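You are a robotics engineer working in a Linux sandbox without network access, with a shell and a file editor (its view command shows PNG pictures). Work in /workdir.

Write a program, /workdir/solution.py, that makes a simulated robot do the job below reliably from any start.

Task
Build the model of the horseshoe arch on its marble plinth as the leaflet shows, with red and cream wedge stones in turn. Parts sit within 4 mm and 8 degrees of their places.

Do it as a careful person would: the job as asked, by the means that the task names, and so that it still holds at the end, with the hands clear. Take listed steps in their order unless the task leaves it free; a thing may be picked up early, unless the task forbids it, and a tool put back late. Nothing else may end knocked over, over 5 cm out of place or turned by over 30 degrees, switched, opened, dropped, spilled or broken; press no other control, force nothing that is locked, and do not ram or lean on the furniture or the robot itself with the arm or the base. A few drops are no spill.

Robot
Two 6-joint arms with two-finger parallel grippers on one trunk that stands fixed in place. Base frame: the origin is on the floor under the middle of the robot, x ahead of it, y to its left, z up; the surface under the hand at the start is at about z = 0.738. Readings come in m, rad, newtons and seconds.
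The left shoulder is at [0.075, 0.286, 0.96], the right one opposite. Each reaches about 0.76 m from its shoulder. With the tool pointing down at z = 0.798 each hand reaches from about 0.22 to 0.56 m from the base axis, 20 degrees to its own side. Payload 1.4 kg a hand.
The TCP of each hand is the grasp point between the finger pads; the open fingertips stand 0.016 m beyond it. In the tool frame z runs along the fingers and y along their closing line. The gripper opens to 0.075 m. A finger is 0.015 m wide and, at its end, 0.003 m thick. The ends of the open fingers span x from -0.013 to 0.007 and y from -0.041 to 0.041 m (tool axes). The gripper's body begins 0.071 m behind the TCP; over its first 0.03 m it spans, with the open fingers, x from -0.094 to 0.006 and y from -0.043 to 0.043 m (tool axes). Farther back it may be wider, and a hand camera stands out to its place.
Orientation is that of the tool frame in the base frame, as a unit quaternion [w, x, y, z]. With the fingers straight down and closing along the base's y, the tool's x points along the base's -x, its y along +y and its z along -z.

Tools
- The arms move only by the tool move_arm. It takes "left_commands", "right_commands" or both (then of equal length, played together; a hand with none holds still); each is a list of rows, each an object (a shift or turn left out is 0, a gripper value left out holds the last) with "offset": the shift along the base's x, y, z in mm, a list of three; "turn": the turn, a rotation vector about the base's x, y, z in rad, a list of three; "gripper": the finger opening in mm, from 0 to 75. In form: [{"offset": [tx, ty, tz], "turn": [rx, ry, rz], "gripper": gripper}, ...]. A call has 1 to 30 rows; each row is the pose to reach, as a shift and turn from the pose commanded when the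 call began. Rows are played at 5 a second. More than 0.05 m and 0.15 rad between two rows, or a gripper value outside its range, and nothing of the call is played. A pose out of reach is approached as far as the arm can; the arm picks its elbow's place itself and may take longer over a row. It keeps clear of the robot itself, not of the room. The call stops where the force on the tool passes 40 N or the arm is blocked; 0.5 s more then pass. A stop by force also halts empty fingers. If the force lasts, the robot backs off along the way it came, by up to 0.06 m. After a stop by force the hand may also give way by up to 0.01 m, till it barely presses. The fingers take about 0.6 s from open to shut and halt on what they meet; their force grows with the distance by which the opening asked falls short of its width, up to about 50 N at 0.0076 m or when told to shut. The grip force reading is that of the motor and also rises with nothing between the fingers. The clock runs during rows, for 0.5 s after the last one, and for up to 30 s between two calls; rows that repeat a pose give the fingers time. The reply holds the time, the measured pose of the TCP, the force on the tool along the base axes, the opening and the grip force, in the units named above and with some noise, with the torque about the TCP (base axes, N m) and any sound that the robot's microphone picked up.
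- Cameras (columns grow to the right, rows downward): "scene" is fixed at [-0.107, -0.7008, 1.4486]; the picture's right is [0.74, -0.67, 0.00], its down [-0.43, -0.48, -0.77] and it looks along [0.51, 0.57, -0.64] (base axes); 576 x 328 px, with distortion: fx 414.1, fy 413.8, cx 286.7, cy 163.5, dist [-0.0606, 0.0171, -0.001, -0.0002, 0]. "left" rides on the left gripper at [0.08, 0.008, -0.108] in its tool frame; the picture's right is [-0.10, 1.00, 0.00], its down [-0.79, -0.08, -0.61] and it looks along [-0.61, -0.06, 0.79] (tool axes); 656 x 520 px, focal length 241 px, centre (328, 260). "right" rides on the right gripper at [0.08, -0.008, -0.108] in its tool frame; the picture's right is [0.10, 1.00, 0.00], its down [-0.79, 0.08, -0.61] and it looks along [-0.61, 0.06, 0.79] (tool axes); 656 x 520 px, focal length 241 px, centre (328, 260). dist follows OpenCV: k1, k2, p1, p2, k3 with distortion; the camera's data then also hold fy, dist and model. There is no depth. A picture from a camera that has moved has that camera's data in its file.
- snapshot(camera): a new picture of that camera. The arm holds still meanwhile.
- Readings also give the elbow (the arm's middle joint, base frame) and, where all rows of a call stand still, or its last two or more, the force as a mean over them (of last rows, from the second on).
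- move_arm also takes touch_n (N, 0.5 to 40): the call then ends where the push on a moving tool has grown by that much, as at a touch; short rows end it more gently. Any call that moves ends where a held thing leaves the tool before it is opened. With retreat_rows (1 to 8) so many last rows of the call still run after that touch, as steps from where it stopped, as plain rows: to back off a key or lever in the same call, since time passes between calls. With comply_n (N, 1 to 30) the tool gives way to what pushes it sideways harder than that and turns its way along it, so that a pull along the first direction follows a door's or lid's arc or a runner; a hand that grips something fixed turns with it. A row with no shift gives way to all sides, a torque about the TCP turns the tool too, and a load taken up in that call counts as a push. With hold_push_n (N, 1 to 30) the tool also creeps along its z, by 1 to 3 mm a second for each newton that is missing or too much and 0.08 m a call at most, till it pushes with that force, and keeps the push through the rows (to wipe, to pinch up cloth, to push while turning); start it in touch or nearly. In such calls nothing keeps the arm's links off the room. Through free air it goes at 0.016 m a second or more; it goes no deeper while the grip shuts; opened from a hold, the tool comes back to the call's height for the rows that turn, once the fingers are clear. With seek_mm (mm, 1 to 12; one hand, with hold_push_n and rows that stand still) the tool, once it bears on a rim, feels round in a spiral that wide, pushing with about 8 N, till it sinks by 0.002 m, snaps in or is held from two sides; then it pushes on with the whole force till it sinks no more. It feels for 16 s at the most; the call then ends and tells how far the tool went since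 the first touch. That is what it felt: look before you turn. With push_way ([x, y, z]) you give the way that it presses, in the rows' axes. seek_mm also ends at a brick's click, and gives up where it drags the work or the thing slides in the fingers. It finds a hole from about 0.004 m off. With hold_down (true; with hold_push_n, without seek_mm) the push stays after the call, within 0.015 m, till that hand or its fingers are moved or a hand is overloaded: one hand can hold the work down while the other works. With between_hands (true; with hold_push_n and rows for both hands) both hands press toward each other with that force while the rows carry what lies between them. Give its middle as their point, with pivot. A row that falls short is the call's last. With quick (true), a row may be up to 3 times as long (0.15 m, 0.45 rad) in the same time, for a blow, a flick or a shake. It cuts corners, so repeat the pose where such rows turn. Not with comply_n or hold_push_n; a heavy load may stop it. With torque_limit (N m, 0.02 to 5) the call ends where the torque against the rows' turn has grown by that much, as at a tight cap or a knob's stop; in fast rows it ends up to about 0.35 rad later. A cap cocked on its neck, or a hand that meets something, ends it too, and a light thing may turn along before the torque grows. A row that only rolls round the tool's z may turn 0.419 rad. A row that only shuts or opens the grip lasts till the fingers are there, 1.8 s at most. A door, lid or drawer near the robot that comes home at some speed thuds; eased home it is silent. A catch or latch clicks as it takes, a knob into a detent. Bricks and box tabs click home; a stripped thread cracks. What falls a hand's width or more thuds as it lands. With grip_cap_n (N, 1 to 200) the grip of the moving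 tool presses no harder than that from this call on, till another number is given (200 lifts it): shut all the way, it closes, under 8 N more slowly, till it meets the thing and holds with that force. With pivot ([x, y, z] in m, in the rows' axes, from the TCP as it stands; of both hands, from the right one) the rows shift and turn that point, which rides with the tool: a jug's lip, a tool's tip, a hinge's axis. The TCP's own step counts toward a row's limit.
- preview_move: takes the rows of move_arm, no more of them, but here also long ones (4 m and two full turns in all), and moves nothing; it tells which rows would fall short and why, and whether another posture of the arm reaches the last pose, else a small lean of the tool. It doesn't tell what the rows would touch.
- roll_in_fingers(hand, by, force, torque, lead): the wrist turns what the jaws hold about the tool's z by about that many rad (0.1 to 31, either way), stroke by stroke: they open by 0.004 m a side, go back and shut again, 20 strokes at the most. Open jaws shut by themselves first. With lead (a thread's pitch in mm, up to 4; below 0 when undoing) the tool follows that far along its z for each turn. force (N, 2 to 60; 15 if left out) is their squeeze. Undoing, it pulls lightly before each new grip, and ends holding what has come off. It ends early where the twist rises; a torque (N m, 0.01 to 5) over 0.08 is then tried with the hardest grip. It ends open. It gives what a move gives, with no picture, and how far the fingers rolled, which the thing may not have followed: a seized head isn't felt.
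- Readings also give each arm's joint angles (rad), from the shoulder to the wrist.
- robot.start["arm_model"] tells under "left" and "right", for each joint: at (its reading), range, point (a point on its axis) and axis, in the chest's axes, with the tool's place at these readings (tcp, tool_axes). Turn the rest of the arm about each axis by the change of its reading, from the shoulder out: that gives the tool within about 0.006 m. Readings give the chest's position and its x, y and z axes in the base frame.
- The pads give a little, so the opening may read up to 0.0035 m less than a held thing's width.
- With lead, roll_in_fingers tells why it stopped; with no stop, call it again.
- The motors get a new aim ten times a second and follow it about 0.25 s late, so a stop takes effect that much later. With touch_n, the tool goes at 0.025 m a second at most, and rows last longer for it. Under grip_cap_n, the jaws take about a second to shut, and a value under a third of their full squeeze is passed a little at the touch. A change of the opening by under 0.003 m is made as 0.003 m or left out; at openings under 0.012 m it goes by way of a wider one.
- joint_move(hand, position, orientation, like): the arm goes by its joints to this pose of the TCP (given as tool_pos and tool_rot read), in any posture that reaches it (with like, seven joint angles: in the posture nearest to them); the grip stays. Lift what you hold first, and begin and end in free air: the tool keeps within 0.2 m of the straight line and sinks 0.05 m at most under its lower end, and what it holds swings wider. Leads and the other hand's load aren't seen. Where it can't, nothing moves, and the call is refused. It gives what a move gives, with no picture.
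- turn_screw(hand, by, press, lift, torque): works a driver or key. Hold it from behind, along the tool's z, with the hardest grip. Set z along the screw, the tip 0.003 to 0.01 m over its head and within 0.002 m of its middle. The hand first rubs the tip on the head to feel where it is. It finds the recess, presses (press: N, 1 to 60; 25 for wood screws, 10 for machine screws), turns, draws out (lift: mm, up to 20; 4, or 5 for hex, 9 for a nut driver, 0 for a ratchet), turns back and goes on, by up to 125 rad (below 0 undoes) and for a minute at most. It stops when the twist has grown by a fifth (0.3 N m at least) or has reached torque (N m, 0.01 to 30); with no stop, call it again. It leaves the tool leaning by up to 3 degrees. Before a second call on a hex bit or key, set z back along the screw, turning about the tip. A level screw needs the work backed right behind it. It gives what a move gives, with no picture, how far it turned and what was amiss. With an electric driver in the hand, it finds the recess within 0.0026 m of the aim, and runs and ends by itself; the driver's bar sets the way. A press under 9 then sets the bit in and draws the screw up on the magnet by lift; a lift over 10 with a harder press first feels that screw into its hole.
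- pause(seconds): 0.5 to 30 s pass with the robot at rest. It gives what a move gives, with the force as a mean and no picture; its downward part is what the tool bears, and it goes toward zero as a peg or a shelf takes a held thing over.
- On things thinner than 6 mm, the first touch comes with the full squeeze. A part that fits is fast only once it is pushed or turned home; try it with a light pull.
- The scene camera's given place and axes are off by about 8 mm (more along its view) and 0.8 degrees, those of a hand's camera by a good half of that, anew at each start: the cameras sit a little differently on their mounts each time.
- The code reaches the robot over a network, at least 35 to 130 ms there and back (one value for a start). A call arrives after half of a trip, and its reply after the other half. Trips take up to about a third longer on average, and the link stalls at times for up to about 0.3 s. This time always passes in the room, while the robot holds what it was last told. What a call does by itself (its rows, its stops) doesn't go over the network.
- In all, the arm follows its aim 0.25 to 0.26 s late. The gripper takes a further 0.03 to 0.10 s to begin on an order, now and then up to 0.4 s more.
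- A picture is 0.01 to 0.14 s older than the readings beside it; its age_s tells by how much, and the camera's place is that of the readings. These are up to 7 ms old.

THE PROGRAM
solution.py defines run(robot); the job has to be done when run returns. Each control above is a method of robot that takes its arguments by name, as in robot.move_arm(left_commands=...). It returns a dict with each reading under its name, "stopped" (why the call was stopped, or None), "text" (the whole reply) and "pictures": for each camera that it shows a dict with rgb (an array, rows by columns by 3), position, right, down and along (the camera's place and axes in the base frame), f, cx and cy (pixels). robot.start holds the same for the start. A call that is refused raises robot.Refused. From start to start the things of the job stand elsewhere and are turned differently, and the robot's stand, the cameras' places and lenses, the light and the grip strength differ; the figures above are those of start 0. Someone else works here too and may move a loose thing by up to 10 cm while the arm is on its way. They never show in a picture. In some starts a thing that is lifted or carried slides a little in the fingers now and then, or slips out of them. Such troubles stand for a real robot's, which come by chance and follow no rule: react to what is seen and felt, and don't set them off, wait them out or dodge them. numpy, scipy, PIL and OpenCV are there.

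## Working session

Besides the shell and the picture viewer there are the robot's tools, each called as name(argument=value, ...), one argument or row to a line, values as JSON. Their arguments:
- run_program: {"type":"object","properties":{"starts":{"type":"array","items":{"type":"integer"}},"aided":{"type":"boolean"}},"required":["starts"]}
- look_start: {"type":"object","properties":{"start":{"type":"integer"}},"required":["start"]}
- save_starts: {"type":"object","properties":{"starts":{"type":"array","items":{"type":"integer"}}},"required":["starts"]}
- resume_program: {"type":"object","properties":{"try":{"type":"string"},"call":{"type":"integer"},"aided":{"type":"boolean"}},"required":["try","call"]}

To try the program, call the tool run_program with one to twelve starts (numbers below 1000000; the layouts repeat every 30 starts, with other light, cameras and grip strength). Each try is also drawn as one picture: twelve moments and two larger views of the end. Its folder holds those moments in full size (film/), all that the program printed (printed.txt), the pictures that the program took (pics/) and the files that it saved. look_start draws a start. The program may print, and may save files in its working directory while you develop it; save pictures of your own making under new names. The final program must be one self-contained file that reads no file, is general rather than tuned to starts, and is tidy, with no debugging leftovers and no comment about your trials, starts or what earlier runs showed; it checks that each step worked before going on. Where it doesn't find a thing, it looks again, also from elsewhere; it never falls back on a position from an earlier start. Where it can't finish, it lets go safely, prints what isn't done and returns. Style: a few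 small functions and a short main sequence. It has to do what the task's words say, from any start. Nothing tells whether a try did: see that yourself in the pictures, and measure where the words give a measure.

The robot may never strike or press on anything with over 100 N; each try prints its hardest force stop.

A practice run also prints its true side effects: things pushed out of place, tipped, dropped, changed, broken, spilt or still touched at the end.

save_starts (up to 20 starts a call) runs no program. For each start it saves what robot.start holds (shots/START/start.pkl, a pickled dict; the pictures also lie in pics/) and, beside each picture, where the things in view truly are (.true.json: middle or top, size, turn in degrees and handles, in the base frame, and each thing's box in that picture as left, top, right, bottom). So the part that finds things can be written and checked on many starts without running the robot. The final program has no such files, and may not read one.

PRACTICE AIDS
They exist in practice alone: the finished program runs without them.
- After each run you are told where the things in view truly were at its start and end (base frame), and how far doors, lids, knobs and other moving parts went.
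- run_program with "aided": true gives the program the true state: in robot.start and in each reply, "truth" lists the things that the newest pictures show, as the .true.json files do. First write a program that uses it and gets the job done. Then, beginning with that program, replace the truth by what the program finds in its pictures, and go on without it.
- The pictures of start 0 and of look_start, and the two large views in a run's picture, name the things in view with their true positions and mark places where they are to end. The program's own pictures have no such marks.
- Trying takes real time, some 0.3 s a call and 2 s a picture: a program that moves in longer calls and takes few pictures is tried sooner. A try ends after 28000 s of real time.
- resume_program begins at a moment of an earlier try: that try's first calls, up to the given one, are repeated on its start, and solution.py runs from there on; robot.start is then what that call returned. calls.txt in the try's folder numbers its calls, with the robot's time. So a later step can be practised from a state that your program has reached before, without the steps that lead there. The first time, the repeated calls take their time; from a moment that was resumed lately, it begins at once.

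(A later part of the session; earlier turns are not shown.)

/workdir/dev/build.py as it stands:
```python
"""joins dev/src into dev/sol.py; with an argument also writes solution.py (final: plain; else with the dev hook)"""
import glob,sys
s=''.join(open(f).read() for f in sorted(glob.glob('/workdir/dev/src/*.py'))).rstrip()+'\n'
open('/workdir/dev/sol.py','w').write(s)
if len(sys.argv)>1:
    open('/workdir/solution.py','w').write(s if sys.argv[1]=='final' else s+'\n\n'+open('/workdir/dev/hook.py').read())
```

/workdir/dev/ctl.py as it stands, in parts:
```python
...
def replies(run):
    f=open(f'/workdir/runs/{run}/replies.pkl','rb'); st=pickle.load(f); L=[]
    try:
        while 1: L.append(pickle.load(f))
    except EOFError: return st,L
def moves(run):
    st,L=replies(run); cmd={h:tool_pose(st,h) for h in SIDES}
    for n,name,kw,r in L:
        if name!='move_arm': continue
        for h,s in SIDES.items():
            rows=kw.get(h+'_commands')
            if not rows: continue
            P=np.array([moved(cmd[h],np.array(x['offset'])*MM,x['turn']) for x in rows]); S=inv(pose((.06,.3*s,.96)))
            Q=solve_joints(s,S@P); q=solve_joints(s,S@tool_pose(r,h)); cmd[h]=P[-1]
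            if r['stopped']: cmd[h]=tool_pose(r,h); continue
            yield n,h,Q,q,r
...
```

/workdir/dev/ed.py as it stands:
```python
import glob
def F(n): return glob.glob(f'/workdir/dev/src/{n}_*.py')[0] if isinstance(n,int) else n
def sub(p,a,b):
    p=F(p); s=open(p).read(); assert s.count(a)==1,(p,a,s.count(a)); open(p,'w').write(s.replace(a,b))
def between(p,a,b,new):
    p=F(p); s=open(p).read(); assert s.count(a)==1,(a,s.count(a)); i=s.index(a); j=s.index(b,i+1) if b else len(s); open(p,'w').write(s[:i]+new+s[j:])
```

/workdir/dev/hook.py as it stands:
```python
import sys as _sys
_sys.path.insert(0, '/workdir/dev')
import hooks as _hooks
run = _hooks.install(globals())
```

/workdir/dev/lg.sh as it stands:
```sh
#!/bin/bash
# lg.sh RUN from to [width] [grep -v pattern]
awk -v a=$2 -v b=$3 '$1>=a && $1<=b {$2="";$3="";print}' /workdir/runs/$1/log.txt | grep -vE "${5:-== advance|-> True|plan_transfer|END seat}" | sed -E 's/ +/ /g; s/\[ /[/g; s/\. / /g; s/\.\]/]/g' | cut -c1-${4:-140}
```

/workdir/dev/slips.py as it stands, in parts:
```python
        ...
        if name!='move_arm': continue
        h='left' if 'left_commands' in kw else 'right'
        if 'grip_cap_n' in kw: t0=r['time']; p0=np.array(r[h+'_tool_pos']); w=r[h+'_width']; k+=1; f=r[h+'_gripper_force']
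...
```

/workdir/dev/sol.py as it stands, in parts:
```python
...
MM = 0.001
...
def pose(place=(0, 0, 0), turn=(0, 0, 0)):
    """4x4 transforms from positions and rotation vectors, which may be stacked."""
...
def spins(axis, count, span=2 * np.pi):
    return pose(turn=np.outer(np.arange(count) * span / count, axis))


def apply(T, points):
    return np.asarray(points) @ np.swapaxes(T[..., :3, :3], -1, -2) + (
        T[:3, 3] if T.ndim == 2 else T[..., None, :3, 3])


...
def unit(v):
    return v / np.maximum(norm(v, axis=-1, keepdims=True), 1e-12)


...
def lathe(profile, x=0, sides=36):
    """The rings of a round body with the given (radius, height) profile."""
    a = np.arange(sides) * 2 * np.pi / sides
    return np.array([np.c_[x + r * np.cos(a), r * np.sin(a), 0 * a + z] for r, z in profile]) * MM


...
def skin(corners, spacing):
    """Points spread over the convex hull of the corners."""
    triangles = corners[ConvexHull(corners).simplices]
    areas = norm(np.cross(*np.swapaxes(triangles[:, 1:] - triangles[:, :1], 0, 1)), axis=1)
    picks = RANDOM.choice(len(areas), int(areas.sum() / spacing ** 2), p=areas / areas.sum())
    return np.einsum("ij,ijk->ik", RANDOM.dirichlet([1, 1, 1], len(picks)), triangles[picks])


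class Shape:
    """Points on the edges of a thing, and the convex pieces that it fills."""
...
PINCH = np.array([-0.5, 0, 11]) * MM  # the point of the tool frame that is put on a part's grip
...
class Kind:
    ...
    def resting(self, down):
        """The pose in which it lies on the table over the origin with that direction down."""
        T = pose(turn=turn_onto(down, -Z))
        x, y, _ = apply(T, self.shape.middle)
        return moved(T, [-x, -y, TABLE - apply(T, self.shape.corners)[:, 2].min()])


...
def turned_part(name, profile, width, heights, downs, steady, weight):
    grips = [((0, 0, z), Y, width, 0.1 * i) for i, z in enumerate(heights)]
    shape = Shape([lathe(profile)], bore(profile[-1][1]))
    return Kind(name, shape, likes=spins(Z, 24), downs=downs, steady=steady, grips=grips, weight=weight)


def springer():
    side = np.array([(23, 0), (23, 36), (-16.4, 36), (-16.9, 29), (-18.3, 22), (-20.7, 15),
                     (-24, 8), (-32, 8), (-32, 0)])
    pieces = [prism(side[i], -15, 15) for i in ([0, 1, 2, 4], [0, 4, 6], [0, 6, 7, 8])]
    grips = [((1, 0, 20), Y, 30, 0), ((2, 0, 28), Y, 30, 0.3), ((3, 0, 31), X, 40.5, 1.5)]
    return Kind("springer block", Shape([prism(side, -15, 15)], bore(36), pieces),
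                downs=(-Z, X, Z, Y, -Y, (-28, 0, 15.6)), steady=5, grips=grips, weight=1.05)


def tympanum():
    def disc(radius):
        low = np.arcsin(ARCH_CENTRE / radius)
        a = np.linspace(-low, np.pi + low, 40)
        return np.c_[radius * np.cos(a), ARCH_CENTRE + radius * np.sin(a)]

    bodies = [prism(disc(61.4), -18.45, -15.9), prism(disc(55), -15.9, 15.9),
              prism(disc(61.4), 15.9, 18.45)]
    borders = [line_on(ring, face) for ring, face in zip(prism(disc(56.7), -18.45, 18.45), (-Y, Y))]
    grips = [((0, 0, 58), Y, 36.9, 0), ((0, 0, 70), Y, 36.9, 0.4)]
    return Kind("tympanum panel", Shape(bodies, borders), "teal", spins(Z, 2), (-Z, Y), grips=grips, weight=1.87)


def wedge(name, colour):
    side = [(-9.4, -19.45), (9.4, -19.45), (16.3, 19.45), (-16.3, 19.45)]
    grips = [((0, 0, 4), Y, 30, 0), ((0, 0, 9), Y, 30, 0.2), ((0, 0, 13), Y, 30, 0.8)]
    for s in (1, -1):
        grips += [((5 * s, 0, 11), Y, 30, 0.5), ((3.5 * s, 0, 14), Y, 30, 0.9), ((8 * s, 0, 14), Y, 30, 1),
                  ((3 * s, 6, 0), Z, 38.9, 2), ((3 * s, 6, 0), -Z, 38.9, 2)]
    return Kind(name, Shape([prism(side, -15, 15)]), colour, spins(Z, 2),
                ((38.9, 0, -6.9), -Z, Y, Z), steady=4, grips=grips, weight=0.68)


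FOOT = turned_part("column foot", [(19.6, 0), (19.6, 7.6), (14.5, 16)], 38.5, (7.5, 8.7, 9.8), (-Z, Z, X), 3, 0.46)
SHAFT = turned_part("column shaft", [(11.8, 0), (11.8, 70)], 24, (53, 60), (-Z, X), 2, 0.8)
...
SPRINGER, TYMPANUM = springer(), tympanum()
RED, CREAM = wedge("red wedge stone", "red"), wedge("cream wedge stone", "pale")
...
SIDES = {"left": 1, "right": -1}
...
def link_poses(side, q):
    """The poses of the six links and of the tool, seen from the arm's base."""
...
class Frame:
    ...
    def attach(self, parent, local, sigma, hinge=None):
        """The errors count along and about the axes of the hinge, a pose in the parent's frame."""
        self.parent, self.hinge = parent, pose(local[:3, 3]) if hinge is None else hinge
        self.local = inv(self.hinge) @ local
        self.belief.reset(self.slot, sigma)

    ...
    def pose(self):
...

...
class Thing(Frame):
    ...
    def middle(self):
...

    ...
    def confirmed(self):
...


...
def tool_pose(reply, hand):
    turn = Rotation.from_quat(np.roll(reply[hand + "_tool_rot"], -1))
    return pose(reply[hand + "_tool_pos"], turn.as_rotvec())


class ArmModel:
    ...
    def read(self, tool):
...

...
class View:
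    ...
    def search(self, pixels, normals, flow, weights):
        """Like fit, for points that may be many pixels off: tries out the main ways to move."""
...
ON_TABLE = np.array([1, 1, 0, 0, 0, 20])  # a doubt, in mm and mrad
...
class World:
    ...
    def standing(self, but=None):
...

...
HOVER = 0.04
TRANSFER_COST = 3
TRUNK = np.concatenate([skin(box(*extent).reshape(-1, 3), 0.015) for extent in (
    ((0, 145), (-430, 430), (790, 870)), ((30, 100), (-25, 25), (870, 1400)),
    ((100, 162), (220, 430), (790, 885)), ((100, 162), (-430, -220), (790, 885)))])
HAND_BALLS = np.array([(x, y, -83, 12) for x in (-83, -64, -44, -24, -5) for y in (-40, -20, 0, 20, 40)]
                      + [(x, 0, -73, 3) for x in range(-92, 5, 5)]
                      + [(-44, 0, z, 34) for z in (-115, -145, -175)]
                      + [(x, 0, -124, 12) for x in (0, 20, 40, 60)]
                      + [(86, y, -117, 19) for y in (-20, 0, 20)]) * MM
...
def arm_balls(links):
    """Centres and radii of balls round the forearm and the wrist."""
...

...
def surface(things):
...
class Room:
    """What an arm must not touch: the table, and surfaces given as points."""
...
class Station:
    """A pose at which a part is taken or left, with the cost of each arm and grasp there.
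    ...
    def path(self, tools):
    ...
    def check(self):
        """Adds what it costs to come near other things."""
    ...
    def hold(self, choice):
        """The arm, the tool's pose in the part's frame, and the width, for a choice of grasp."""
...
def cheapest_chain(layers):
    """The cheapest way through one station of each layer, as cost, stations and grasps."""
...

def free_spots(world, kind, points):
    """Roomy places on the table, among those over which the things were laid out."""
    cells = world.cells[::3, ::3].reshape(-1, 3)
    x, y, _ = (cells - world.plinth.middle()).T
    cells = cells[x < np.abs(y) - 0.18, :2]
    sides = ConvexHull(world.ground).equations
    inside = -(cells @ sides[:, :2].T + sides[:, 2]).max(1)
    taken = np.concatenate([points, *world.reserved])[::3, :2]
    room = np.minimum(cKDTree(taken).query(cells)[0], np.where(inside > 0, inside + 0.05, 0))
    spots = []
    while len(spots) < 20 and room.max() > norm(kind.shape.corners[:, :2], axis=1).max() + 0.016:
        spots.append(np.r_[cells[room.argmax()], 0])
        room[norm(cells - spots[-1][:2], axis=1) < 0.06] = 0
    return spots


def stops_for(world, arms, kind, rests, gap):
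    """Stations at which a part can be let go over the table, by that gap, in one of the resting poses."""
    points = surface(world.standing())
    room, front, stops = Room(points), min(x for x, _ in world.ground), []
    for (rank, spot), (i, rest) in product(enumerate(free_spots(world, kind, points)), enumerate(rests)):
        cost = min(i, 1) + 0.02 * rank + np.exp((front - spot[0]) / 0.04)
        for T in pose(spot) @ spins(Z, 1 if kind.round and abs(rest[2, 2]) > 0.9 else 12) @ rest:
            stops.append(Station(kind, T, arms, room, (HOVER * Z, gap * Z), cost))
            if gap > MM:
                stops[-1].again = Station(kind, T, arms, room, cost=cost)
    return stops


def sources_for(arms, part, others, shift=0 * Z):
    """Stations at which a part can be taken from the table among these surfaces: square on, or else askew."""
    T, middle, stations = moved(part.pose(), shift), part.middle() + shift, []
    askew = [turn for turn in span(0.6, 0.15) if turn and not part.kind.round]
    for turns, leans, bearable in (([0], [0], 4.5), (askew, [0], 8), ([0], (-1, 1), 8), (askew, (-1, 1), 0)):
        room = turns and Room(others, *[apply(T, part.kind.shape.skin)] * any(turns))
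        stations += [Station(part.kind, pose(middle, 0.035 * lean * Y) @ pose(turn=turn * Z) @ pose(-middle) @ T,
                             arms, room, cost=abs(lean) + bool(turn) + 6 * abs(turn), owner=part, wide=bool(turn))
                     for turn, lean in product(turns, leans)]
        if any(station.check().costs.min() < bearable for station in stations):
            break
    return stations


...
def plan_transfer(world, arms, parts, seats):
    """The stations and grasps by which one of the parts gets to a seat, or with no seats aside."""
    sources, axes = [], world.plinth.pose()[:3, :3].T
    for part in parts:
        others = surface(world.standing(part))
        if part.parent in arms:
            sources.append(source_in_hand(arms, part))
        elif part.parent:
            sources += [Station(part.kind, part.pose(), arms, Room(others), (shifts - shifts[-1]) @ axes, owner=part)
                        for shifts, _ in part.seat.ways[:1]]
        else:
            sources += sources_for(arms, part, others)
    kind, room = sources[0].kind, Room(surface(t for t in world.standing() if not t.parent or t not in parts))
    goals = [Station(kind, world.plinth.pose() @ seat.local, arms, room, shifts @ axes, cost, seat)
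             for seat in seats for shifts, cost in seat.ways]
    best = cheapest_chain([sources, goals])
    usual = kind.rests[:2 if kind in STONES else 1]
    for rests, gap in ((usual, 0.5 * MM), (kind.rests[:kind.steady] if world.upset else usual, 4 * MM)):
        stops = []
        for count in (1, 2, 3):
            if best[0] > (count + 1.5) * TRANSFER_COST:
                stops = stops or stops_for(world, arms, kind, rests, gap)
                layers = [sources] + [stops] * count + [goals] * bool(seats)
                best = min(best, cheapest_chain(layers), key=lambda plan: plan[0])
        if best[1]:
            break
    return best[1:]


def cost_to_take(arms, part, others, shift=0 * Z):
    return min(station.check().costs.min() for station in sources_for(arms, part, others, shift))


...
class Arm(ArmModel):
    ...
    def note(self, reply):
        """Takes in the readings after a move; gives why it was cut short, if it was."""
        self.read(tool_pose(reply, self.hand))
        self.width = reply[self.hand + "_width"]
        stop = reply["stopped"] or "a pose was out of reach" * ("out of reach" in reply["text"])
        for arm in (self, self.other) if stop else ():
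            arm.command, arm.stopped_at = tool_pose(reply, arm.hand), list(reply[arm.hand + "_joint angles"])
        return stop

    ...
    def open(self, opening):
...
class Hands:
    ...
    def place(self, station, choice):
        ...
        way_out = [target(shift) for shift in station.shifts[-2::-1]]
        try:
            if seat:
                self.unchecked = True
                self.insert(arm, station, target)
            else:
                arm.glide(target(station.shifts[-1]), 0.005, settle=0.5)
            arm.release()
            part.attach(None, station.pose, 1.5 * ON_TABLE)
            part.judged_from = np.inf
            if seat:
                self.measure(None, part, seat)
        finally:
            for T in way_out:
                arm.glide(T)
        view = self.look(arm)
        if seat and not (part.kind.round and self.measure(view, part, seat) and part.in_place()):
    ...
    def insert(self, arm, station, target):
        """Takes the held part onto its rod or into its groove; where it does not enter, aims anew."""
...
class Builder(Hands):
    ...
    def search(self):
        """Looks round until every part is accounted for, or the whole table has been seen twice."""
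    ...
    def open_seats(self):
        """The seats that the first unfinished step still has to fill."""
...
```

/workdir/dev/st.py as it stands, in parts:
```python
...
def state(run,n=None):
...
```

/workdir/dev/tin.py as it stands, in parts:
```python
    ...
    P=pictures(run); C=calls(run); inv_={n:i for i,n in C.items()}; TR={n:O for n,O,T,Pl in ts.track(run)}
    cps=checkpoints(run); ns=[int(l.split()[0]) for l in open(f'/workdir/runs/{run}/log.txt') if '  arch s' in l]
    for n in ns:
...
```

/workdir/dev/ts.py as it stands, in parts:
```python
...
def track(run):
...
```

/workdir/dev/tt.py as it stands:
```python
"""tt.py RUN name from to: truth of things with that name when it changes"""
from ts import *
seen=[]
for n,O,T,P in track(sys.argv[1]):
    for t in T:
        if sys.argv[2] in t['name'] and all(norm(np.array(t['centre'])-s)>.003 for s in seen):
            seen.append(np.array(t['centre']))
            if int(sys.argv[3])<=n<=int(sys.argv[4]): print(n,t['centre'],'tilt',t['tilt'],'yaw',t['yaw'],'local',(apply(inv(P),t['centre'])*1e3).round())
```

```bash
cd /workdir/dev; export OMP_NUM_THREADS=1; cat > t4.py <<'E'
from ctl import *
import glob,re
np.set_printoptions(precision=0,suppress=True,linewidth=200)
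tree=cKDTree(TRUNK); OK=[]
def clear(h,q):
    L=pose((0.06,0.3*SIDES[h],.96))@link_poses(SIDES[h],q)
    c,r=arm_balls(L[None]); c=np.r_[c[0],apply(L[-1],HAND_BALLS[:,:3])]; r=np.r_[r,HAND_BALLS[:,3]]
    d=tree.query(c)[0]-r; return d.min(),d.argmin(),c[d.argmin()]
for run in sorted(glob.glob('/workdir/runs/02[1-4]_*')):
    run=run.split('/')[-1]
    try: st,L=replies(run)
    except Exception: continue
    k=0
    for n,name,kw,r in L:
        if name!='move_arm': continue
        h='left' if 'left_commands' in kw else 'right'
        q=np.delete(r[h+'_joint angles'],2)
        m=re.search(r'out of reach.*',r['text'])
        d,i,c=clear(h,q)
        if m:
            k+=1
            if k<3: print(run,n,h[0],np.degrees(q),'gap %.0f'%(d*1e3),i,c*1e3,len(kw[h+'_commands']),m.group(0)[47:140])
        elif d<.03: OK.append((d,run,n,h,np.degrees(q),i,c*1e3))
OK.sort(key=lambda o:o[0]); seen=set()
for o in OK:
    if (o[1],o[2]//10) not in seen and len(seen)<14: seen.add((o[1],o[2]//10)); print('ok %.0f'%(o[0]*1e3),*o[1:])
E
python t4.py
```

```text
021_start80 27 l [ 74.  47.  82.  47. 112. -92.] gap -0 1 [ 144.   14. 1148.] 3  row 2 (row 2: the arm would meet the robot's body; short by 0.009 m and 0.035 rad)
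021_start80 30 l [ 74.  47.  82.  46. 112. -92.] gap -0 1 [ 144.   14. 1148.] 20  row 1 (row 1: the arm would meet the robot's body; short by 0.007 m and 0.0 rad)
021_start83 140 l [-21.   0. 151.  29. 113.  99.] gap 7 12 [172. 409. 900.] 20  row 2 (row 2: the arm would meet the robot's body; short by 0.005 m and 0.017 rad)
021_start83 149 l [-40.  -6.  73.  87.  67. -79.] gap 217 0 [  43.  286. 1250.] 30  row 24 (row 24: joint 4 at its end (1 is at the shoulder); short by 0.01 m and 0.07 rad)
023_start86 20 l [ 59.  25. 120.  42. 109. -64.] gap 28 8 [185.  47. 867.] 19  row 17 (row 17: the arm would meet the robot's body; short by 0.009 m and 0.087 rad)
024_start90 70 r [ 65.  34. 109.  46. 109. -61.] gap 19 12 [175.   4. 855.] 8  row 7 (row 7: the arm would meet the robot's body; short by 0.006 m and 0.087 rad)
024_start90 89 r [ 70.  41.  96.  47. 111. -76.] gap 15 1 [ 156.  -40. 1156.] 20  row 1 (row 1: the arm would meet the robot's body; short by 0.006 m and 0.0 rad)
024_start94 371 l [ 69.  56.  88.  57. 154.  23.] gap 7 60 [170.  53. 839.] 20  row 5 (row 5: the arm would meet the robot's body; short by 0.004 m and 0.0 rad)
024_start94 374 l [ 69.  56.  88.  58. 154.  23.] gap 8 60 [171.  53. 839.] 20  row 6 (row 6: the arm would meet the robot's body; short by 0.008 m and 0.0 rad)
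ok -0 021_start80 29 left [ 74.  47.  82.  46. 112. -92.] 1 [ 144.   14. 1148.]
ok 4 021_start75 971 right [ 72.  33.  69.  53. 150.  35.] 2 [ 147.  -32. 1220.]
ok 5 021_start75 969 right [ 72.  33.  68.  53. 150.  35.] 2 [ 147.  -32. 1221.]
ok 5 021_start83 146 left [-21.   1. 151.  29. 113. 100.] 12 [172. 409. 898.]
ok 6 024_start94 391 left [ 69.  53.  88.  60. 154.  23.] 60 [170.  54. 860.]
ok 7 021_start75 887 right [ 72.  34.  67.  54. 149.  34.] 2 [ 150.  -30. 1220.]
ok 7 021_start78 845 right [ 72.  30.  74.  78. 159.  61.] 2 [ 147.  -41. 1221.]
ok 7 024_start94 382 left [ 69.  53.  88.  60. 154.  23.] 60 [171.  54. 860.]
ok 7 024_start94 373 left [ 69.  53.  88.  60. 154.  23.] 60 [171.  54. 860.]
ok 8 021_start75 582 right [ 71.  33.  67.  54. 149.  34.] 2 [ 150.  -32. 1221.]
ok 8 021_start75 441 right [ 71.  33.  67.  53. 148.  34.] 2 [ 151.  -30. 1219.]
ok 8 021_start79 515 right [ 71.  18.  89.  39. 148.  29.] 3 [ 147.  -42. 1223.]
ok 9 021_start79 537 right [ 71.  18.  89.  39. 148.  29.] 3 [ 147.  -43. 1223.]
ok 9 021_start75 864 right [ 71.  34.  66.  56. 148.  36.] 2 [ 152.  -30. 1220.]
```

```bash
cd /workdir/dev; export OMP_NUM_THREADS=1; python ts.py 024_start92 330 604; ./lg.sh 024_start92 440 541 150 "== advance|-> |plan_transfer|END seat|look_at|advance_to"
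```

```text
@346 s8(-1,0,2) @389 s10(-11,0,4) @393 s10(-3,-1,1) @395 s10(0,-1,1) @428 s11(8,-1,8) @430 s11(-1,0,3) @435 s11(0,-1,0) @453 s12(-6,0,5)t1 @455 s12(-7,-1,7)t1 @457 s12(-1,-1,0) @480 s10(-5,-2,1)y4 s12(-4,-1,-1)y3 @489 s14(5,-4,8)t44y-44 @549 s8(0,0,1) s10(-9,-2,1)y3 s12(-7,-1,-1)y2 s14(9,-1,-1)t80 @551 s14(5,0,-1)t95 @555 s14(9,-1,-2)t80 @575 s14(11,-1,0)t71 @577 s10(-14,-2,1)y5 
441 pic148 l off [1.3 3.7 -0.2] [8 -2 12] w43.6 n18 mar 1.03/0.1 red 0.94/0.7 tym 1.03/1.0
441 arch s8[-0.3,-0.7,0.5]0m103 s9[-0.9,-0.9,0.5]0m84 s10[-0.2,-1.,,0.2]0m94 s11[0.3,-1.,,0.9]1m94
441 pick St(cream [454 310 751]) 523 left tilt 22 grip [-5 0 11] w30 cost 2.1 q [2 39 104 32 113 71]
443 pic149 l off [1.6 1.2 3.3] [2 -3 1] w43.6 n18 cre 0.95/1.0 red 0.79/1.0
446 pic150 l off [-1.1 -0.5 0.1] [1 1 0] w43.6 n18 cre 0.92/1.0 red 0.87/1.0
449 pic151 l off [-1.3 -1.1 -2.9] [0 9 -2] w29.7 n18 cre 0.86/0.8 red 0.80/1.0 load [-0.1 -0 0.2 0.8 -13.9 -0 ]
449 place St(cream [541 104 943]) 780 left tilt 41 grip [5 -0 10.3] w30 cost 5.6 q [31 47 47 68 129 62]
451 pic152 l off [-0.5 0.4 3.8] [-6 -7 2] w29.4 n18 cre 0.87/0.8 red 0.79/0.4 load [-0.2 -0 0.3 3.1 -7.6 0.3]
453 pic153 l off [-1.2 -1.8 -3.2] [2 7 -1] w29.4 n18 cre 0.90/0.5 tym 0.80/0.5 load [-0.2 -0 0.3 3.8 -6.1 1.2]
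455 pic154 l off [-1 -0.2 -1.7] [2 7 -1] w29.4 n18 cre 0.92/0.6 tym 0.75/0.5 load [-0.2 -0 0.3 4.2 -5.6 1.3]
457 pic155 l off [0.7 1.4 -0.8] [5 -2 4] w29.4 n18 cre 0.90/0.3 tym 0.79/0.6 load [-0.2 -0.1 0.3 4.2 -5.4 1.4]
462 pic156 l off [-1.5 -1 2.8] [-1 -11 -1] w43.6 n18 cre 0.88/0.5 tym 0.82/0.5
462 inspect [tympanum[490 67] red[432 23] red[547 111] cream[438 27] cream[540 106]] [left]
464 pic157 l off [-0.2 -1.6 -2.7] [9 9 2] w43.6 n18 mar 1.03/0.2 cre 0.80/0.6 tym 1.07/1.0
464 arch s8[-0.4,-1.5,0.6]0m107 s9[-1.,-1.3,0.6]0m91 s10[0.1,-2.,,0.7]1m88 s11[-1.,-1.1,0.2]1m94 s12[0.1,-1.7,0.2]0m80
464 pick St(red [494 -240 751]) 825 right tilt 10 grip [0 0 4] w30 cost 2.0 q [6 48 88 46 100 109]
467 pic158 r off [2.4 1.7 4.7] [3 -13 2] w43.6 n18 red 0.78/1.0 cre 0.89/1.0
470 pic159 r off [0.3 -0.1 -1.5] [3 -0 -3] w43.6 n18 red 0.69/1.0 cre 0.75/0.7
473 pic160 r off [-1 -0.1 -2.5] [-1 6 1] w29.7 n18 red 0.79/0.8 cre 0.91/1.0 load [-0.2 -0.1 -0.5 0.4 0.7 0.5]
473 place St(red [528 94 962]) 1561 right tilt 50 grip [-1 -0.1 4 ] w30 cost 3.8 q [41 41 63 25 94 4]
474 DEV DROP
476 forget red[536 102]
476 !! SETBACK the red wedge stone slipped out of the fingers
476 PRINT Setback: the red wedge stone slipped out of the fingers
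480 pic161 l off [-1.2 3.4 1.8] [3 -3 11] w43.6 n17 mar 0.77/0.5 cre 0.24/0.3 red 0.28/0.5
483 pic162 r off [-1.5 -0.7 0.7] [-3 -0 -5] w43.6 n17 mar 0.67/0.5 cre 0.77/1.0 red 0.83/0.5
486 pic163 l off [-1.1 2.8 1.8] [9 -4 10] w43.6 n17 mar 0.74/0.4 red 0.67/1.0 spr 0.61/0.1
489 pic164 r off [-1.3 -0.1 1.4] [0 -0 -0] w43.6 n17
492 pic165 l off [-2.5 1.8 1.2] [1 0 9] w43.6 n17 mar 0.65/0.1 red 0.75/1.0
494 pic166 l off [1.1 -0 -2.3] [-0 7 5] w43.6 n17 mar 0.95/0.5 cre 0.84/0.5 red 0.86/0.6
496 pic167 l off [-1 -3.1 1.8] [5 0 -3] w43.6 n17 mar 0.62/0.4 cre 0.09/0.8 red 0.18/0.6 LOW cream[540 106] red[547 111]
499 pic168 r off [-0.8 0.8 -0.7] [0 3 -3] w43.6 n17
502 pic169 l off [-1.2 -0.2 1.2] [1 5 1] w43.6 n17
505 pic170 r off [0.4 -0.1 0.9] [8 -2 -3] w43.6 n17 mar 0.81/0.3 cre 0.82/1.0 spr 0.80/0.3
508 pic171 l off [-0.6 0.9 -1.3] [-5 -4 5] w43.6 n19 mar 0.69/0.2 foo 0.88/0.2 red 0.80/1.0
511 pic172 r off [-0.9 -3.1 1.9] [-3 -2 -5] w43.6 n19 mar 0.76/0.3 tym 1.17/0.1 spr 0.72/0.4
514 pic173 l off [-0.6 1.2 1.1] [-1 3 1] w43.6 n19 red 0.72/1.0
517 pic174 r off [-0.6 -2.5 1.9] [-4 2 -5] w43.6 n19 mar 0.87/0.4 red 0.76/0.2 spr 0.80/0.5
519 pic175 r off [-1.6 0.9 -0.4] [-7 3 4] w43.6 n19 mar 0.82/0.4 cre 0.89/0.9 red 0.83/0.7 LOW shaft[298 649] cream[321 732]
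521 pic176 r off [0.5 1.5 0.6] [7 -5 8] w43.6 n19
524 forget cream[321 732]
524 pic177 l off [0.3 -4.2 1.4] [2 7 1] w43.6 n18 sha 0.05/0.3 red 0.78/1.0
524 forget shaft[298 649]
524 pick St(red [630 322 751]) 40 left tilt 40 grip [0 0 4] w30 cost 2.1 q [6 68 54 38 127 56]
526 pic178 l off [0.2 -1.6 2.9] [-4 -5 -2] w43.6 n17 red 0.69/1.0
529 pic179 l off [0.4 -0.5 0.2] [-2 0 -1] w43.6 n17 red 0.82/1.0
532 pic180 l off [-2.4 0.1 -7 ] [2 12 0] w29.7 n17 red 0.81/0.7 load [0.7 0.1 0.6 1.2 -7.1 -1.7]
532 place St(red [518 351 751]) 780 left tilt 40 grip [0.3 -0.1 3.1] w30 cost 3.2 q [-7 38 117 -13 88 -4]
534 pic181 l off [-0.9 -1.4 -2.1] [3 7 2] w29.7 n17 mar 0.56/0.2 red 0.82/0.7 sha 0.76/0.5 load [0.6 0.1 0.8 2.3 -1.5 -1.1]
539 pic182 l off [-2.2 -0.2 -4 ] [1 5 3] w43.6 n17 mar 0.57/0.2 red 0.74/1.0 sha 0.72/0.5
539 pick St(red [517 351 751]) 45 left tilt 10 grip [0 0 4] w30 cost 1.6 q [-5 55 74 42 91 -5]
541 pic183 l off [0 1.4 5.7] [-3 -6 6] w43.6 n17 mar 0.58/0.2 red 0.68/1.0 sha 0.67/0.3
```

```bash
cd /workdir/dev; export OMP_NUM_THREADS=1; cat > t5.py <<'E'
"""where lost parts came to lie"""
from ts import *
import glob,re
np.set_printoptions(precision=0,suppress=True,linewidth=200)
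for run in sorted(glob.glob('/workdir/runs/0[12]*_*')):
    run=run.split('/')[-1]
    try: log=open(f'/workdir/runs/{run}/log.txt').read().split('\n')
    except Exception: continue
    drops=[int(l.split()[0]) for l in log if 'DEV DROP' in l]
    ev=[(int(l.split()[0]),re.search('the (.*) slipped',l).group(1)) for l in log if '!! SETBACK' in l and 'slipped' in l]
    if not ev: continue
    try: TR=list(track(run)); L=replies(run)[1]
    except Exception: continue
    for n,name in ev:
        dev=any(0<=n-d<6 for d in drops)
        if dev and 'all' not in sys.argv: continue
        r=[l for l in L if l[0]<=n and l[1]=='move_arm' and (l[3]['stopped'] or min(l[3]['left_width'],l[3]['right_width'])<.012) and l[0]>n-5]
        h=list(r[0][2])[0][:-9] if r else None
        seen=[np.array(t['centre']) for m,O,T,P in TR if m<n-1 for t in T if t['name']==name]
        new=[(t,P) for m,O,T,P in TR if m>=n for t in T if t['name']==name and all(norm(t['centre']-s)>.002 for s in seen)]
        t,P=new[0] if new else (None,None)
        print(run,n,'DEV' if dev else '',name.replace('column ','')[:4],np.array(r[0][3][h+'_tool_pos'])*1e3 if r else '','->',*((np.array(t['centre'])*1e3,'local',apply(inv(P),t['centre'])*1e3,'t',t['tilt']) if t else ()))
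E
python t5.py | sed 's/\. */ /g; s/  */ /g'
```

```text
018_start61 67 foot [513 44 922 ] -> [529 47 740 ] local [-75 76 8 ] t 0
018_start69 132 capi [ 415 -180 893 ] ->
019_start61 226 tymp [ 485 43 1095 ] -> [ 558 -183 769 ] local [152 125 37 ] t 63
019_start62 238 capi [581 -87 868 ] -> [ 624 -152 748 ] local [ 64 293 12 ] t 0
019_start63 310 spri [ 449 -181 832 ] -> [ 465 -200 753 ] local [306 -95 18 ] t 0
019_start63 634 crea [366 -14 806 ] -> [352 -16 748 ] local [ 97 -149 13 ] t 80
019_start67 133 capi [456 296 847 ] -> [425 336 752 ] local [-310 -45 17 ] t 62
019_start69 541 red [453 -21 984 ] -> [ 370 -342 750 ] local [374 -65 13 ] t 80
021_start76 217 tymp [334 144 977 ] -> [815 670 16 ] local [-711 337 -722 ] t 90
021_start79 78 shaf [567 147 853 ] -> [567 149 816 ] local [-82 109 70 ] t 0
021_start79 164 capi [366 -78 935 ] -> [ 382 -101 759 ] local [ 140 -109 13 ] t 0
021_start79 322 red [ 432 -131 814 ] -> [360 8 796 ] local [ 29 -115 50 ] t 80
021_start79 566 red [512 306 819 ] -> [493 311 795 ] local [-252 59 49 ] t 80
021_start84 483 red [377 -72 796 ] -> [369 -62 743 ] local [ 2 -95 13 ] t 80
023_start62 398 spri [ 488 -136 824 ] -> [ 487 -139 791 ] local [152 180 55 ] t 0
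023_start62 629 crea [448 -36 948 ] -> [592 60 749 ] local [-48 78 13 ] t 80
023_start69 367 red [ 494 -220 801 ] -> [252 190 789 ] local [-148 -220 52 ] t 80
023_start86 352 crea [ 407 -160 1004 ] -> [ 442 -155 761 ] local [173 -21 15 ] t 90
023_start86 817 crea [ 463 -274 815 ] -> [ 454 -301 759 ] local [319 -12 13 ] t 80
024_start93 194 capi [647 538 803 ] -> [655 528 763 ] local [-394 146 18 ] t 62
024_start93 780 red [540 398 760 ] -> [541 401 758 ] local [-285 16 13 ] t 80
024_start93 808 red [494 350 766 ] -> [495 357 758 ] local [-247 -36 13 ] t 80
024_start93 1123 red [489 355 768 ] -> [486 352 758 ] local [-244 -46 13 ] t 80
024_start94 249 capi [ 550 -221 804 ] -> [ 573 -214 744 ] local [213 69 12 ] t 0
024_start98 97 shaf [ 623 -241 847 ] -> [ 619 -238 776 ] local [154 163 35 ] t 0
```

```bash
cd /workdir/dev; export OMP_NUM_THREADS=1; ./lg.sh 024_start93 540 700 170 "== advance|-> True|-> False|plan_transfer|END seat|look_at|advance_to| pic|-> \[\[St" | head -60; ./lg.sh 024_start93 553 595 100 | grep pic | grep -o "^[0-9]* pic[0-9]*\| n[0-9]* " | tr '\n' ' '
```

```text
540 arch s8[-0.,-1.2,0.6]0m115 s9[0.8,-0.9,0.8]0m83 s10[0.,-1.7,0.5]1m90 s11[-0.3,-0.7,0.,]1m84 s12[0.4,-1.7,0.5]2m82 s13[-0.1,-0.7,-0.7]1m82 s14[0.5,-1.1,-0.4]1m92
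550 place St(cream [571 98 975]) 780 left tilt 76 grip [-0.1 0 3.2] w30 cost 5.6 q [5 41 72 25 19 -43]
551 DEV DROP
553 forget cream[471 96]
553 !! SETBACK the cream wedge stone slipped out of the fingers
553 PRINT Setback: the cream wedge stone slipped out of the fingers
565 place St(cream [510 367 751]) 780 left tilt 33 grip [1.2 0.1 4 ] w30 cost 3.3 q [-9 39 110 1 84 -7]
580 place St(cream [571 97 975]) 780 left tilt 70 grip [0.2 0.1 3.9] w30 cost 7.3 q [7 45 60 43 24 -52]
593 inspect [left]
595 arch s8[-0.,-1.2,0.7]0m114 s9[0.7,-1.,,1.,]0m89 s10[-0.,-1.7,0.6]1m88 s11[-0.3,-0.8,0.3]0m85 s12[0.5,-1.7,0.5]1m80 s13[-0.3,-1.1,-0.2]0m87 s14[0.5,-1.,-0.2]0m93 s15[0
595 -> [[] []]
595 free cream[507 3]
595 make_room cream[507 3]
595 blockers [left right] cream[507 3]
595 -> []
595 drag cream[507 3]
605 forget cream[454 17]
605 !! SETBACK the cream wedge stone had to be dragged
605 PRINT Setback: the cream wedge stone had to be dragged
610 -> [[] []]
610 free cream[498 8]
610 make_room cream[498 8]
610 blockers [left right] cream[498 8]
610 -> []
610 set_aside cream[498 8]
618 place St(cream [546 487 757]) 780 left tilt 36 grip [-0.2 0.1 -16 ] w29 cost 4.2 q [-19 45 94 9 96 9]
625 -> [[] []]
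625 free cream[544 487]
625 make_room cream[544 487]
625 blockers [left right] cream[544 487]
625 -> []
625 set_aside cream[544 487]
633 place St(cream [546 487 757]) 780 left tilt 24 grip [-0 0.1 2.9] w30 cost 4.2 q [-20 55 75 29 94 10]
640 -> [[] []]
640 free cream[545 487]
640 make_room cream[545 487]
640 blockers [left right] cream[545 487]
640 -> []
640 set_aside cream[545 487]
648 place St(cream [546 487 757]) 780 left tilt 24 grip [0.4 0.1 4.2] w30 cost 4.2 q [-20 54 76 29 94 10]
655 -> [[] []]
655 free cream[547 488]
655 make_room cream[547 488]
655 blockers [left right] cream[547 488]
655 -> []
655 set_aside cream[547 488]
663 place St(cream [546 487 757]) 780 left tilt 24 grip [0.4 0.1 4.5] w30 cost 4.2 q [-20 55 75 29 94 10]
666 DEV DROP
668 forget cream[549 491]
669 !! SETBACK the cream wedge stone slipped out of the fingers
669 PRINT Setback: the cream wedge stone slipped out of the fingers
681 place St(cream [522 427 751]) 780 left tilt 38 grip [-0.2 -0.1 4.7] w30 cost 3.4 q [-5 56 75 47 127 84]
696 place St(cream [564 148 975]) 780 left tilt 74 grip [2.2 0 14.4] w30 cost 6.9 q [-0 44 60 53 17 -63]
555 pic193  n19  557 pic194  n19  557 pic 559 pic195  n19  562 pic196  n19  565 pic197  n19  567 pic198  n19  572 pic199  n19  572 pic 574 pic200  n19  577 pic201  n19  580 pic202  n19  582 pic203  n19  584 pic204  n19  586 pic205  n19  588 pic206  n19  593 pic207  n19  595 pic208  n19  
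```

```bash
cd /workdir/dev; export OMP_NUM_THREADS=1; cat >> st.py <<'E'
np.set_printoptions(precision=1,suppress=True,linewidth=200)
def show(st,ch):
    for i,c in enumerate(ch):
        for s in (st[i].again,st[i+1]):
            arm,g,w=s.hold(c); T=s.pose@g
            print('   ',arm.hand[0],(s.pose[:3,3]*1e3).round(),'down',-s.pose[2,:3],'gap %.1f'%(s.shifts[-1,2]*1e3),'tilt %.0f'%np.degrees(np.arccos(-T[2,2])),'w%.0f'%(w*1e3),'grip',apply(g,PINCH)*1e3,'cost %.1f'%s.costs.min(2).ravel()[c])
def loose(w):
    for p in w.loose(): print('  ',p.kind.name,(p.middle()*1e3).round(),'down',-p.pose()[2,:3],p.confirmed())
E
cat > t3.py <<'E'
from st import *
for n in (595,625):
    b=state('024_start93',n); w=b.world; t=time.time(); loose(w)
    parts=w.loose(CREAM); seats=b.open_seats(); print([b.seats.index(s) for s in seats],cost_to_take(b.arms,parts[0],surface(w.standing(parts[0]))))
    room=Room(surface(w.standing())); axes=w.plinth.pose()[:3,:3].T
    print([Station(CREAM, w.plinth.pose() @ seat.local, b.arms, room, shifts @ axes, cost, seat).check().costs.min() for seat in seats for shifts, cost in seat.ways])
    st,ch=plan_transfer(w,b.arms,parts,seats); print(n,len(st),round(time.time()-t)); show(st,ch)
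E
python t3.py
```

```text
   red wedge stone [638. 348. 751.] down [ 1.  -0.  -0.2] True
   column foot [578.  52. 768.] down [-0. -0. -1.] True
   cream wedge stone [507.   3. 757.] down [ 0. -0.  1.] True
[16] inf
[np.float32(5.7093587), np.float32(6.4506683)]
595 0 8
   red wedge stone [638. 348. 751.] down [ 1.  -0.  -0.2] True
   column foot [579.  52. 768.] down [-0. -0. -1.] True
   cream wedge stone [544. 487. 757.] down [ 0. -0.  1.] True
[16] 1.661296
[np.float32(5.7265673), np.float32(6.4922056)]
625 0 46
```

```bash
cd /workdir/dev; export OMP_NUM_THREADS=1; ./lg.sh 024_start90 128 260 150 "== advance|-> True|-> False|plan_transfer|END seat|look_at|advance_to| pic[0-9]|-> \[\[St|blockers|make_room|-> \[\]|PRINT" | head -40; python tt.py 024_start90 foot 128 260 | cut -d' ' -f1-8 | head -20
```

```text
128 DEV DROP
130 forget foot[549 -160]
130 !! SETBACK the column foot slipped out of the fingers
134 -> [[] []]
134 free foot[545 -184]
134 set_aside foot[545 -184]
134 pick St(foot [545 -184 776]) 212 right tilt 12 grip [0 0 7.5] w38 cost 3.1 q [2 54 74 51 77 103]
142 place St(foot [466 -45 754]) 361 right tilt 12 grip [0 0.1 7.5] w38 cost 4.2 q [41 54 79 47 100 -90]
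150 -> [[] []]
150 free foot[466 -45]
150 set_aside foot[466 -45]
150 pick St(foot [466 -45 754]) 210 right tilt 0 grip [0 0 7.5] w38 cost 1.7 q [25 55 73 52 88 89]
158 place St(foot [466 -45 754]) 361 right tilt 0 grip [0.3 0.4 6.2] w37 cost 4.2 q [26 55 74 52 89 90]
165 -> [[] []]
165 free foot[467 -45]
165 set_aside foot[467 -45]
165 pick St(foot [467 -45 754]) 210 right tilt 0 grip [0 0 7.5] w38 cost 1.7 q [36 54 76 50 88 -95]
173 place St(foot [466 -45 754]) 361 right tilt 0 grip [0 0.1 6.7] w38 cost 4.2 q [36 53 77 50 88 -95]
180 -> [[] []]
180 free foot[467 -42]
180 set_aside foot[467 -42]
180 pick St(foot [467 -42 754]) 210 right tilt 0 grip [0 0 7.5] w38 cost 1.7 q [36 54 75 51 88 -94]
190 place St(foot [466 -45 754]) 361 right tilt 0 grip [0.1 0.3 8 ] w38 cost 4.2 q [36 53 77 50 88 -95]
197 -> [[] []]
197 free foot[466 -45]
197 set_aside foot[466 -45]
197 pick St(foot [466 -45 754]) 210 right tilt 0 grip [0 0 7.5] w38 cost 1.7 q [25 55 73 52 88 89]
205 place St(foot [466 -45 754]) 361 right tilt 0 grip [0 -0 6.2] w37 cost 4.2 q [25 55 73 52 88 90]
212 -> [[] []]
212 free foot[469 -43]
212 set_aside foot[469 -43]
212 pick St(foot [469 -43 754]) 210 right tilt 0 grip [0 0 7.5] w38 cost 1.8 q [36 60 64 56 88 -65]
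222 place St(foot [370 -105 754]) 361 right tilt 0 grip [-0.3 -0.4 7.5] w37 cost 4.3 q [24 36 109 35 89 73]
229 -> [[] []]
229 free foot[373 -102]
229 set_aside foot[373 -102]
229 pick St(foot [373 -102 754]) 210 right tilt nan grip [0 0 7.5] w38 cost 1.6 q [35 41 101 39 88 -35]
231 find_plinth
237 find_plinth
237 place St(foot [370 -105 754]) 361 right tilt 0 grip [-0.1 0.2 6.7] w38 cost 4.3 q [35 40 102 38 88 -35]
132 [0.538, -0.197, 0.779] tilt 180 yaw 38.0
142 [0.536, -0.197, 0.816] tilt 180 yaw 38.0
145 [0.461, -0.058, 0.8] tilt 180 yaw -91.0
150 [0.461, -0.057, 0.757] tilt 180 yaw -90.0
158 [0.46, -0.057, 0.793] tilt 180 yaw -91.0
175 [0.463, -0.056, 0.795] tilt 180 yaw -91.0
180 [0.463, -0.053, 0.757] tilt 180 yaw -91.0
212 [0.466, -0.055, 0.757] tilt 180 yaw -93.0
222 [0.466, -0.055, 0.794] tilt 180 yaw -93.0
224 [0.363, -0.112, 0.798] tilt 180 yaw 118.0
229 [0.369, -0.112, 0.757] tilt 180 yaw 117.0
237 [0.368, -0.112, 0.793] tilt 180 yaw 117.0
239 [0.368, -0.112, 0.796] tilt 180 yaw 117.0
244 [0.364, -0.115, 0.757] tilt 180 yaw 117.0
252 [0.363, -0.116, 0.794] tilt 180 yaw 117.0
```

```bash
cd /workdir/dev; export OMP_NUM_THREADS=1; cp -r src ../tmp/src_v5; cat > /tmp/e.py <<'E'
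import sys; sys.path.insert(0,'/workdir/dev')
from ed import *
sub(20,"""    shape = Shape([lathe(profile)], bore""","""    grips += [((-0.13 * i * width, 0, heights[-1]), Y, width, i) for i in (1, 2)]
    shape = Shape([lathe(profile)], bore""")
sub(20,"((3, 0, 31), X, 40.5, 1.5)]","((3, 0, 31), X, 40.5, 1.5),\n             ((-12, 0, 28), Y, 30, 2), ((18, 0, 28), Y, 30, 2)]")
sub(20,"((0, 0, 70), Y, 36.9, 0.4)]","((0, 0, 70), Y, 36.9, 0.4), ((-20, 0, 68), Y, 36.9, 2)]")
sub(20,"((0, 0, 13), Y, 30, 0.8)]","((0, 0, 13), Y, 30, 0.8), ((0, 0, 13), X, 32, 3)]")
between(50,"def stops_for","def sources_for",'''def stops_for(world, arms, kind, rests, tips=(), gap=0.5 * MM):
    """Stations at which a part can be let go on the table: in these resting poses, or tipped from the first."""
    points = surface(world.standing())
    room, front, stops = Room(points), min(x for x, _ in world.ground), []
    ways = [(rest, rest) for rest in rests] + [(kind.resting(-(pose(turn=tip * Y) @ rests[0])[2, :3]), rests[0])
                                              for tip in tips]
    for (rank, spot), (i, (left, rest)) in product(enumerate(free_spots(world, kind, points)), enumerate(ways)):
        cost = min(i, 1) + 0.02 * rank + np.exp((front - spot[0]) / 0.04)
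        for T in pose(spot) @ spins(Z, 1 if kind.round and abs(left[2, 2]) > 0.99 else 12):
            stops.append(Station(kind, T @ left, arms, room, (HOVER * Z, gap * Z), cost))
            if gap > MM or left is not rest:
                stops[-1].again = Station(kind, T @ rest, arms, room, cost=cost)
    return stops


''')
between(50,"    for rests, gap in ((usual","def cost_to_take",'''    for ways in ((usual,), (kind.rests[:kind.steady] if world.upset else usual, (0.25, -0.25)), (usual, (), 4 * MM)):
        stops = []
        for count in (1, 2, 3) if any(np.isfinite(source.costs.min()) for source in sources) else ():
            if best[0] > (count + 1.5) * TRANSFER_COST:
                stops = stops or stops_for(world, arms, kind, *ways)
                layers = [sources] + [stops] * count + [goals] * bool(seats)
                best = min(best, cheapest_chain(layers), key=lambda plan: plan[0])
        if best[1]:
            break
    return best[1:]


''')
sub(60,"part.attach(None, station.pose, 1.5 * ON_TABLE)","part.attach(None, station.again.pose, 1.5 * ON_TABLE)")
E
python /tmp/e.py; python build.py; cat > t3.py <<'E'
from st import *
for run,n,k in (('024_start93',625,CREAM),('024_start90',150,FOOT),('024_start100',170,FOOT)):
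    b=state(run,n); w=b.world; t=time.time()
    for a in b.arms: a.failures=[]
    parts=w.loose(k); seats=b.open_seats()
    st,ch=plan_transfer(w,b.arms,parts,seats); print(n,len(st),round(time.time()-t)); show(st,ch)
p=w.loose(TYMPANUM)[0]
for d in (-.02,-.01,0,.01): print(d,cost_to_take(b.arms,p,surface([w.plinth,w.leaflet]),d*X),cost_to_take(b.arms,p,surface(w.standing(p)),d*X),cost_to_take(b.arms,parts[0],surface(w.standing(parts[0])),d*X),cost_to_take(b.arms,parts[0],surface([w.plinth,w.leaflet]),d*X))
print(b.arms[0].base.pose()[:3,3]*1e3,w.belief.mean[b.arms[0].offsets]*1e3)
E
python t3.py; grep -h "St(tymp" ../runs/*_start{70,40}/log.txt | grep -E "pick|place" | cut -c1-170
```

```text
625 3 14
    l [544. 487. 757.] down [ 0. -0.  1.] gap 0.0 tilt 48 w30 grip [0. 0. 4.] cost 1.8
    l [474. 415. 756.] down [ 1.  -0.   0.1] gap 0.5 tilt 38 w30 grip [0. 0. 4.] cost 3.1
    l [474. 415. 751.] down [ 1.  -0.  -0.2] gap 0.0 tilt 26 w30 grip [ 3.5  0.  14. ] cost 4.3
    l [564. 148. 975.] down [-0.3 -0.  -0.9] gap 3.1 tilt 74 w30 grip [ 3.5  0.  14. ] cost 6.0
150 0 52
170 0 0
-0.02 2.0287485 2.0287485 7.148031 3.2843015
-0.01 2.1067002 2.1067002 inf 3.9599612
0 2.1982827 2.2668076 inf 5.756199
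0.01 2.3053856 2.4923398 inf 7.6577797
[ 51.9 290.1 952.7] [-20.7  10.9  -6.7  63.3  -6.3 -33.7]
 309   734  129  pick St(tympanum [620. 391. 738.]) 52 left tilt 48 grip [ 0.  0. 58.] w37 cost 2.0 q [  1.  62.  55.  41. 135.  66.]
 317   754  132  place St(tympanum [487.  48. 878.]) 120 left tilt 47 grip [ 0.1 -0.  59.2] w37 cost 3.3 q [ 20.  31.  78.  44.  48. -53.]grep: ../runs/*_start40/log.txt: No such file or directory
```

```bash
cd /workdir/dev; export OMP_NUM_THREADS=1; cat > /tmp/e.py <<'E'
import sys; sys.path.insert(0,'/workdir/dev')
from ed import *
sub(20,"""    grips += [((-0.13 * i * width, 0, heights[-1]), Y, width, i) for i in (1, 2)]
""","""    grips += [((share * width, 0, z), Y, width, cost)
              for share, z, cost in ((-0.13, heights[-1], 1), (-0.26, heights[-1], 2), (0.26, 4, 3))]
""")
between(50,"def free_spots","def sources_for",'''def floor_space(world):
    """A function that tells how much free table there is round points, where the things were laid out."""
    sides = ConvexHull(world.ground).equations
    taken = cKDTree(np.concatenate([surface(world.standing()), *world.reserved])[::3, :2])

    def space(points):
        inside = -(points[:, :2] @ sides[:, :2].T + sides[:, 2]).max(1)
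        return np.minimum(taken.query(points[:, :2])[0], inside + 0.045)

    return space


def free_spots(world, space):
    """Roomy places on the table that do not lie behind the plinth."""
    cells = world.cells[::3, ::3].reshape(-1, 3) * (1, 1, 0)
    x, y, _ = (cells - world.plinth.middle()).T
    room, spots = space(cells) * (x < np.abs(y) - 0.18), []
    while len(spots) < 20 and room.max() > 0.04:
        spots.append(cells[room.argmax()])
        room[norm(cells - spots[-1], axis=1) < 0.06] = 0
    return spots


def stops_for(world, arms, kind, rests, tips=(), gap=0.5 * MM):
    """Stations at which a part can be let go on the table: in these resting poses, or tipped from the first."""
    room, space, stops = Room(surface(world.standing())), floor_space(world), []
    ways = [(rest, rest) for rest in rests]
    ways += [(kind.resting(-(pose(turn=tip * Y) @ rests[0])[2, :3]), rests[0]) for tip in tips]
    for (rank, spot), (i, (left, rest)) in product(enumerate(free_spots(world, space)), enumerate(ways)):
        cost = min(i, 1) + 0.02 * rank + np.exp((np.min(world.ground, 0)[0] - spot[0]) / 0.04)
        for T in pose(spot) @ spins(Z, 1 if kind.round and abs(left[2, 2]) > 0.99 else 12):
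            if space(apply(T @ left, kind.shape.skin[::5])).min() > 0.014:
                stops.append(Station(kind, T @ left, arms, room, (HOVER * Z, gap * Z), cost))
                if gap > MM or left is not rest:
                    stops[-1].again = Station(kind, T @ rest, arms, room, cost=cost)
    return stops


''')
sub(50,"""    for ways in ((usual,), (kind.rests[:kind.steady] if world.upset else usual, (0.25, -0.25)), (usual, (), 4 * MM)):
""","""    tips = () if kind in (SHAFT, TYMPANUM) else (0.25, -0.25)
    for ways in ((usual,), (kind.rests[:kind.steady] if world.upset else usual, tips), (usual, (), 4 * MM)):
""")
E
python /tmp/e.py; python build.py; cat > t3.py <<'E'
from st import *
for run,n,k,s in (('024_start90',150,FOOT,1),('024_start100',170,TYMPANUM,0)):
    b=state(run,n); w=b.world; t=time.time()
    for a in b.arms: a.failures=[]
    parts=w.loose(k); seats=b.open_seats()*s
    if not s:
        part=w.loose(FOOT)[0]; lane = part.middle() + np.outer(np.linspace(0, 0.25, 50), unit(b.arms[0].socket[:3, 3] - part.middle()))
        w.reserved += [lane + 0.03 * Y, lane - 0.03 * Y]
    st,ch=plan_transfer(w,b.arms,parts,seats); print(n,len(st),round(time.time()-t)); show(st,ch)
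E
python t3.py
```

```text
150 3 251
    r [466. -45. 754.] down [ 0. -0.  1.] gap 0.0 tilt 48 w38 grip [ 5.  -8.7  4. ] cost 4.8
    r [435.  31. 758.] down [ 1. -0. -0.] gap 0.5 tilt 42 w38 grip [-10.   0.   4.] cost 5.9
    r [435.  31. 758.] down [ 1. -0. -0.] gap 0.5 tilt 23 w38 grip [-0.   0.   7.5] cost 2.9
    r [ 545. -160.  760.] down [-0. -0. -1.] gap 48.0 tilt 72 w38 grip [0.  0.  7.5] cost 3.6
170 2 1
    l [616. 396. 738.] down [-0. -0. -1.] gap 0.0 tilt 54 w37 grip [ 0.  0. 58.] cost 2.3
    l [423. -67. 738.] down [-0. -0. -1.] gap 0.5 tilt 54 w37 grip [ 0.  0. 58.] cost 2.0
```

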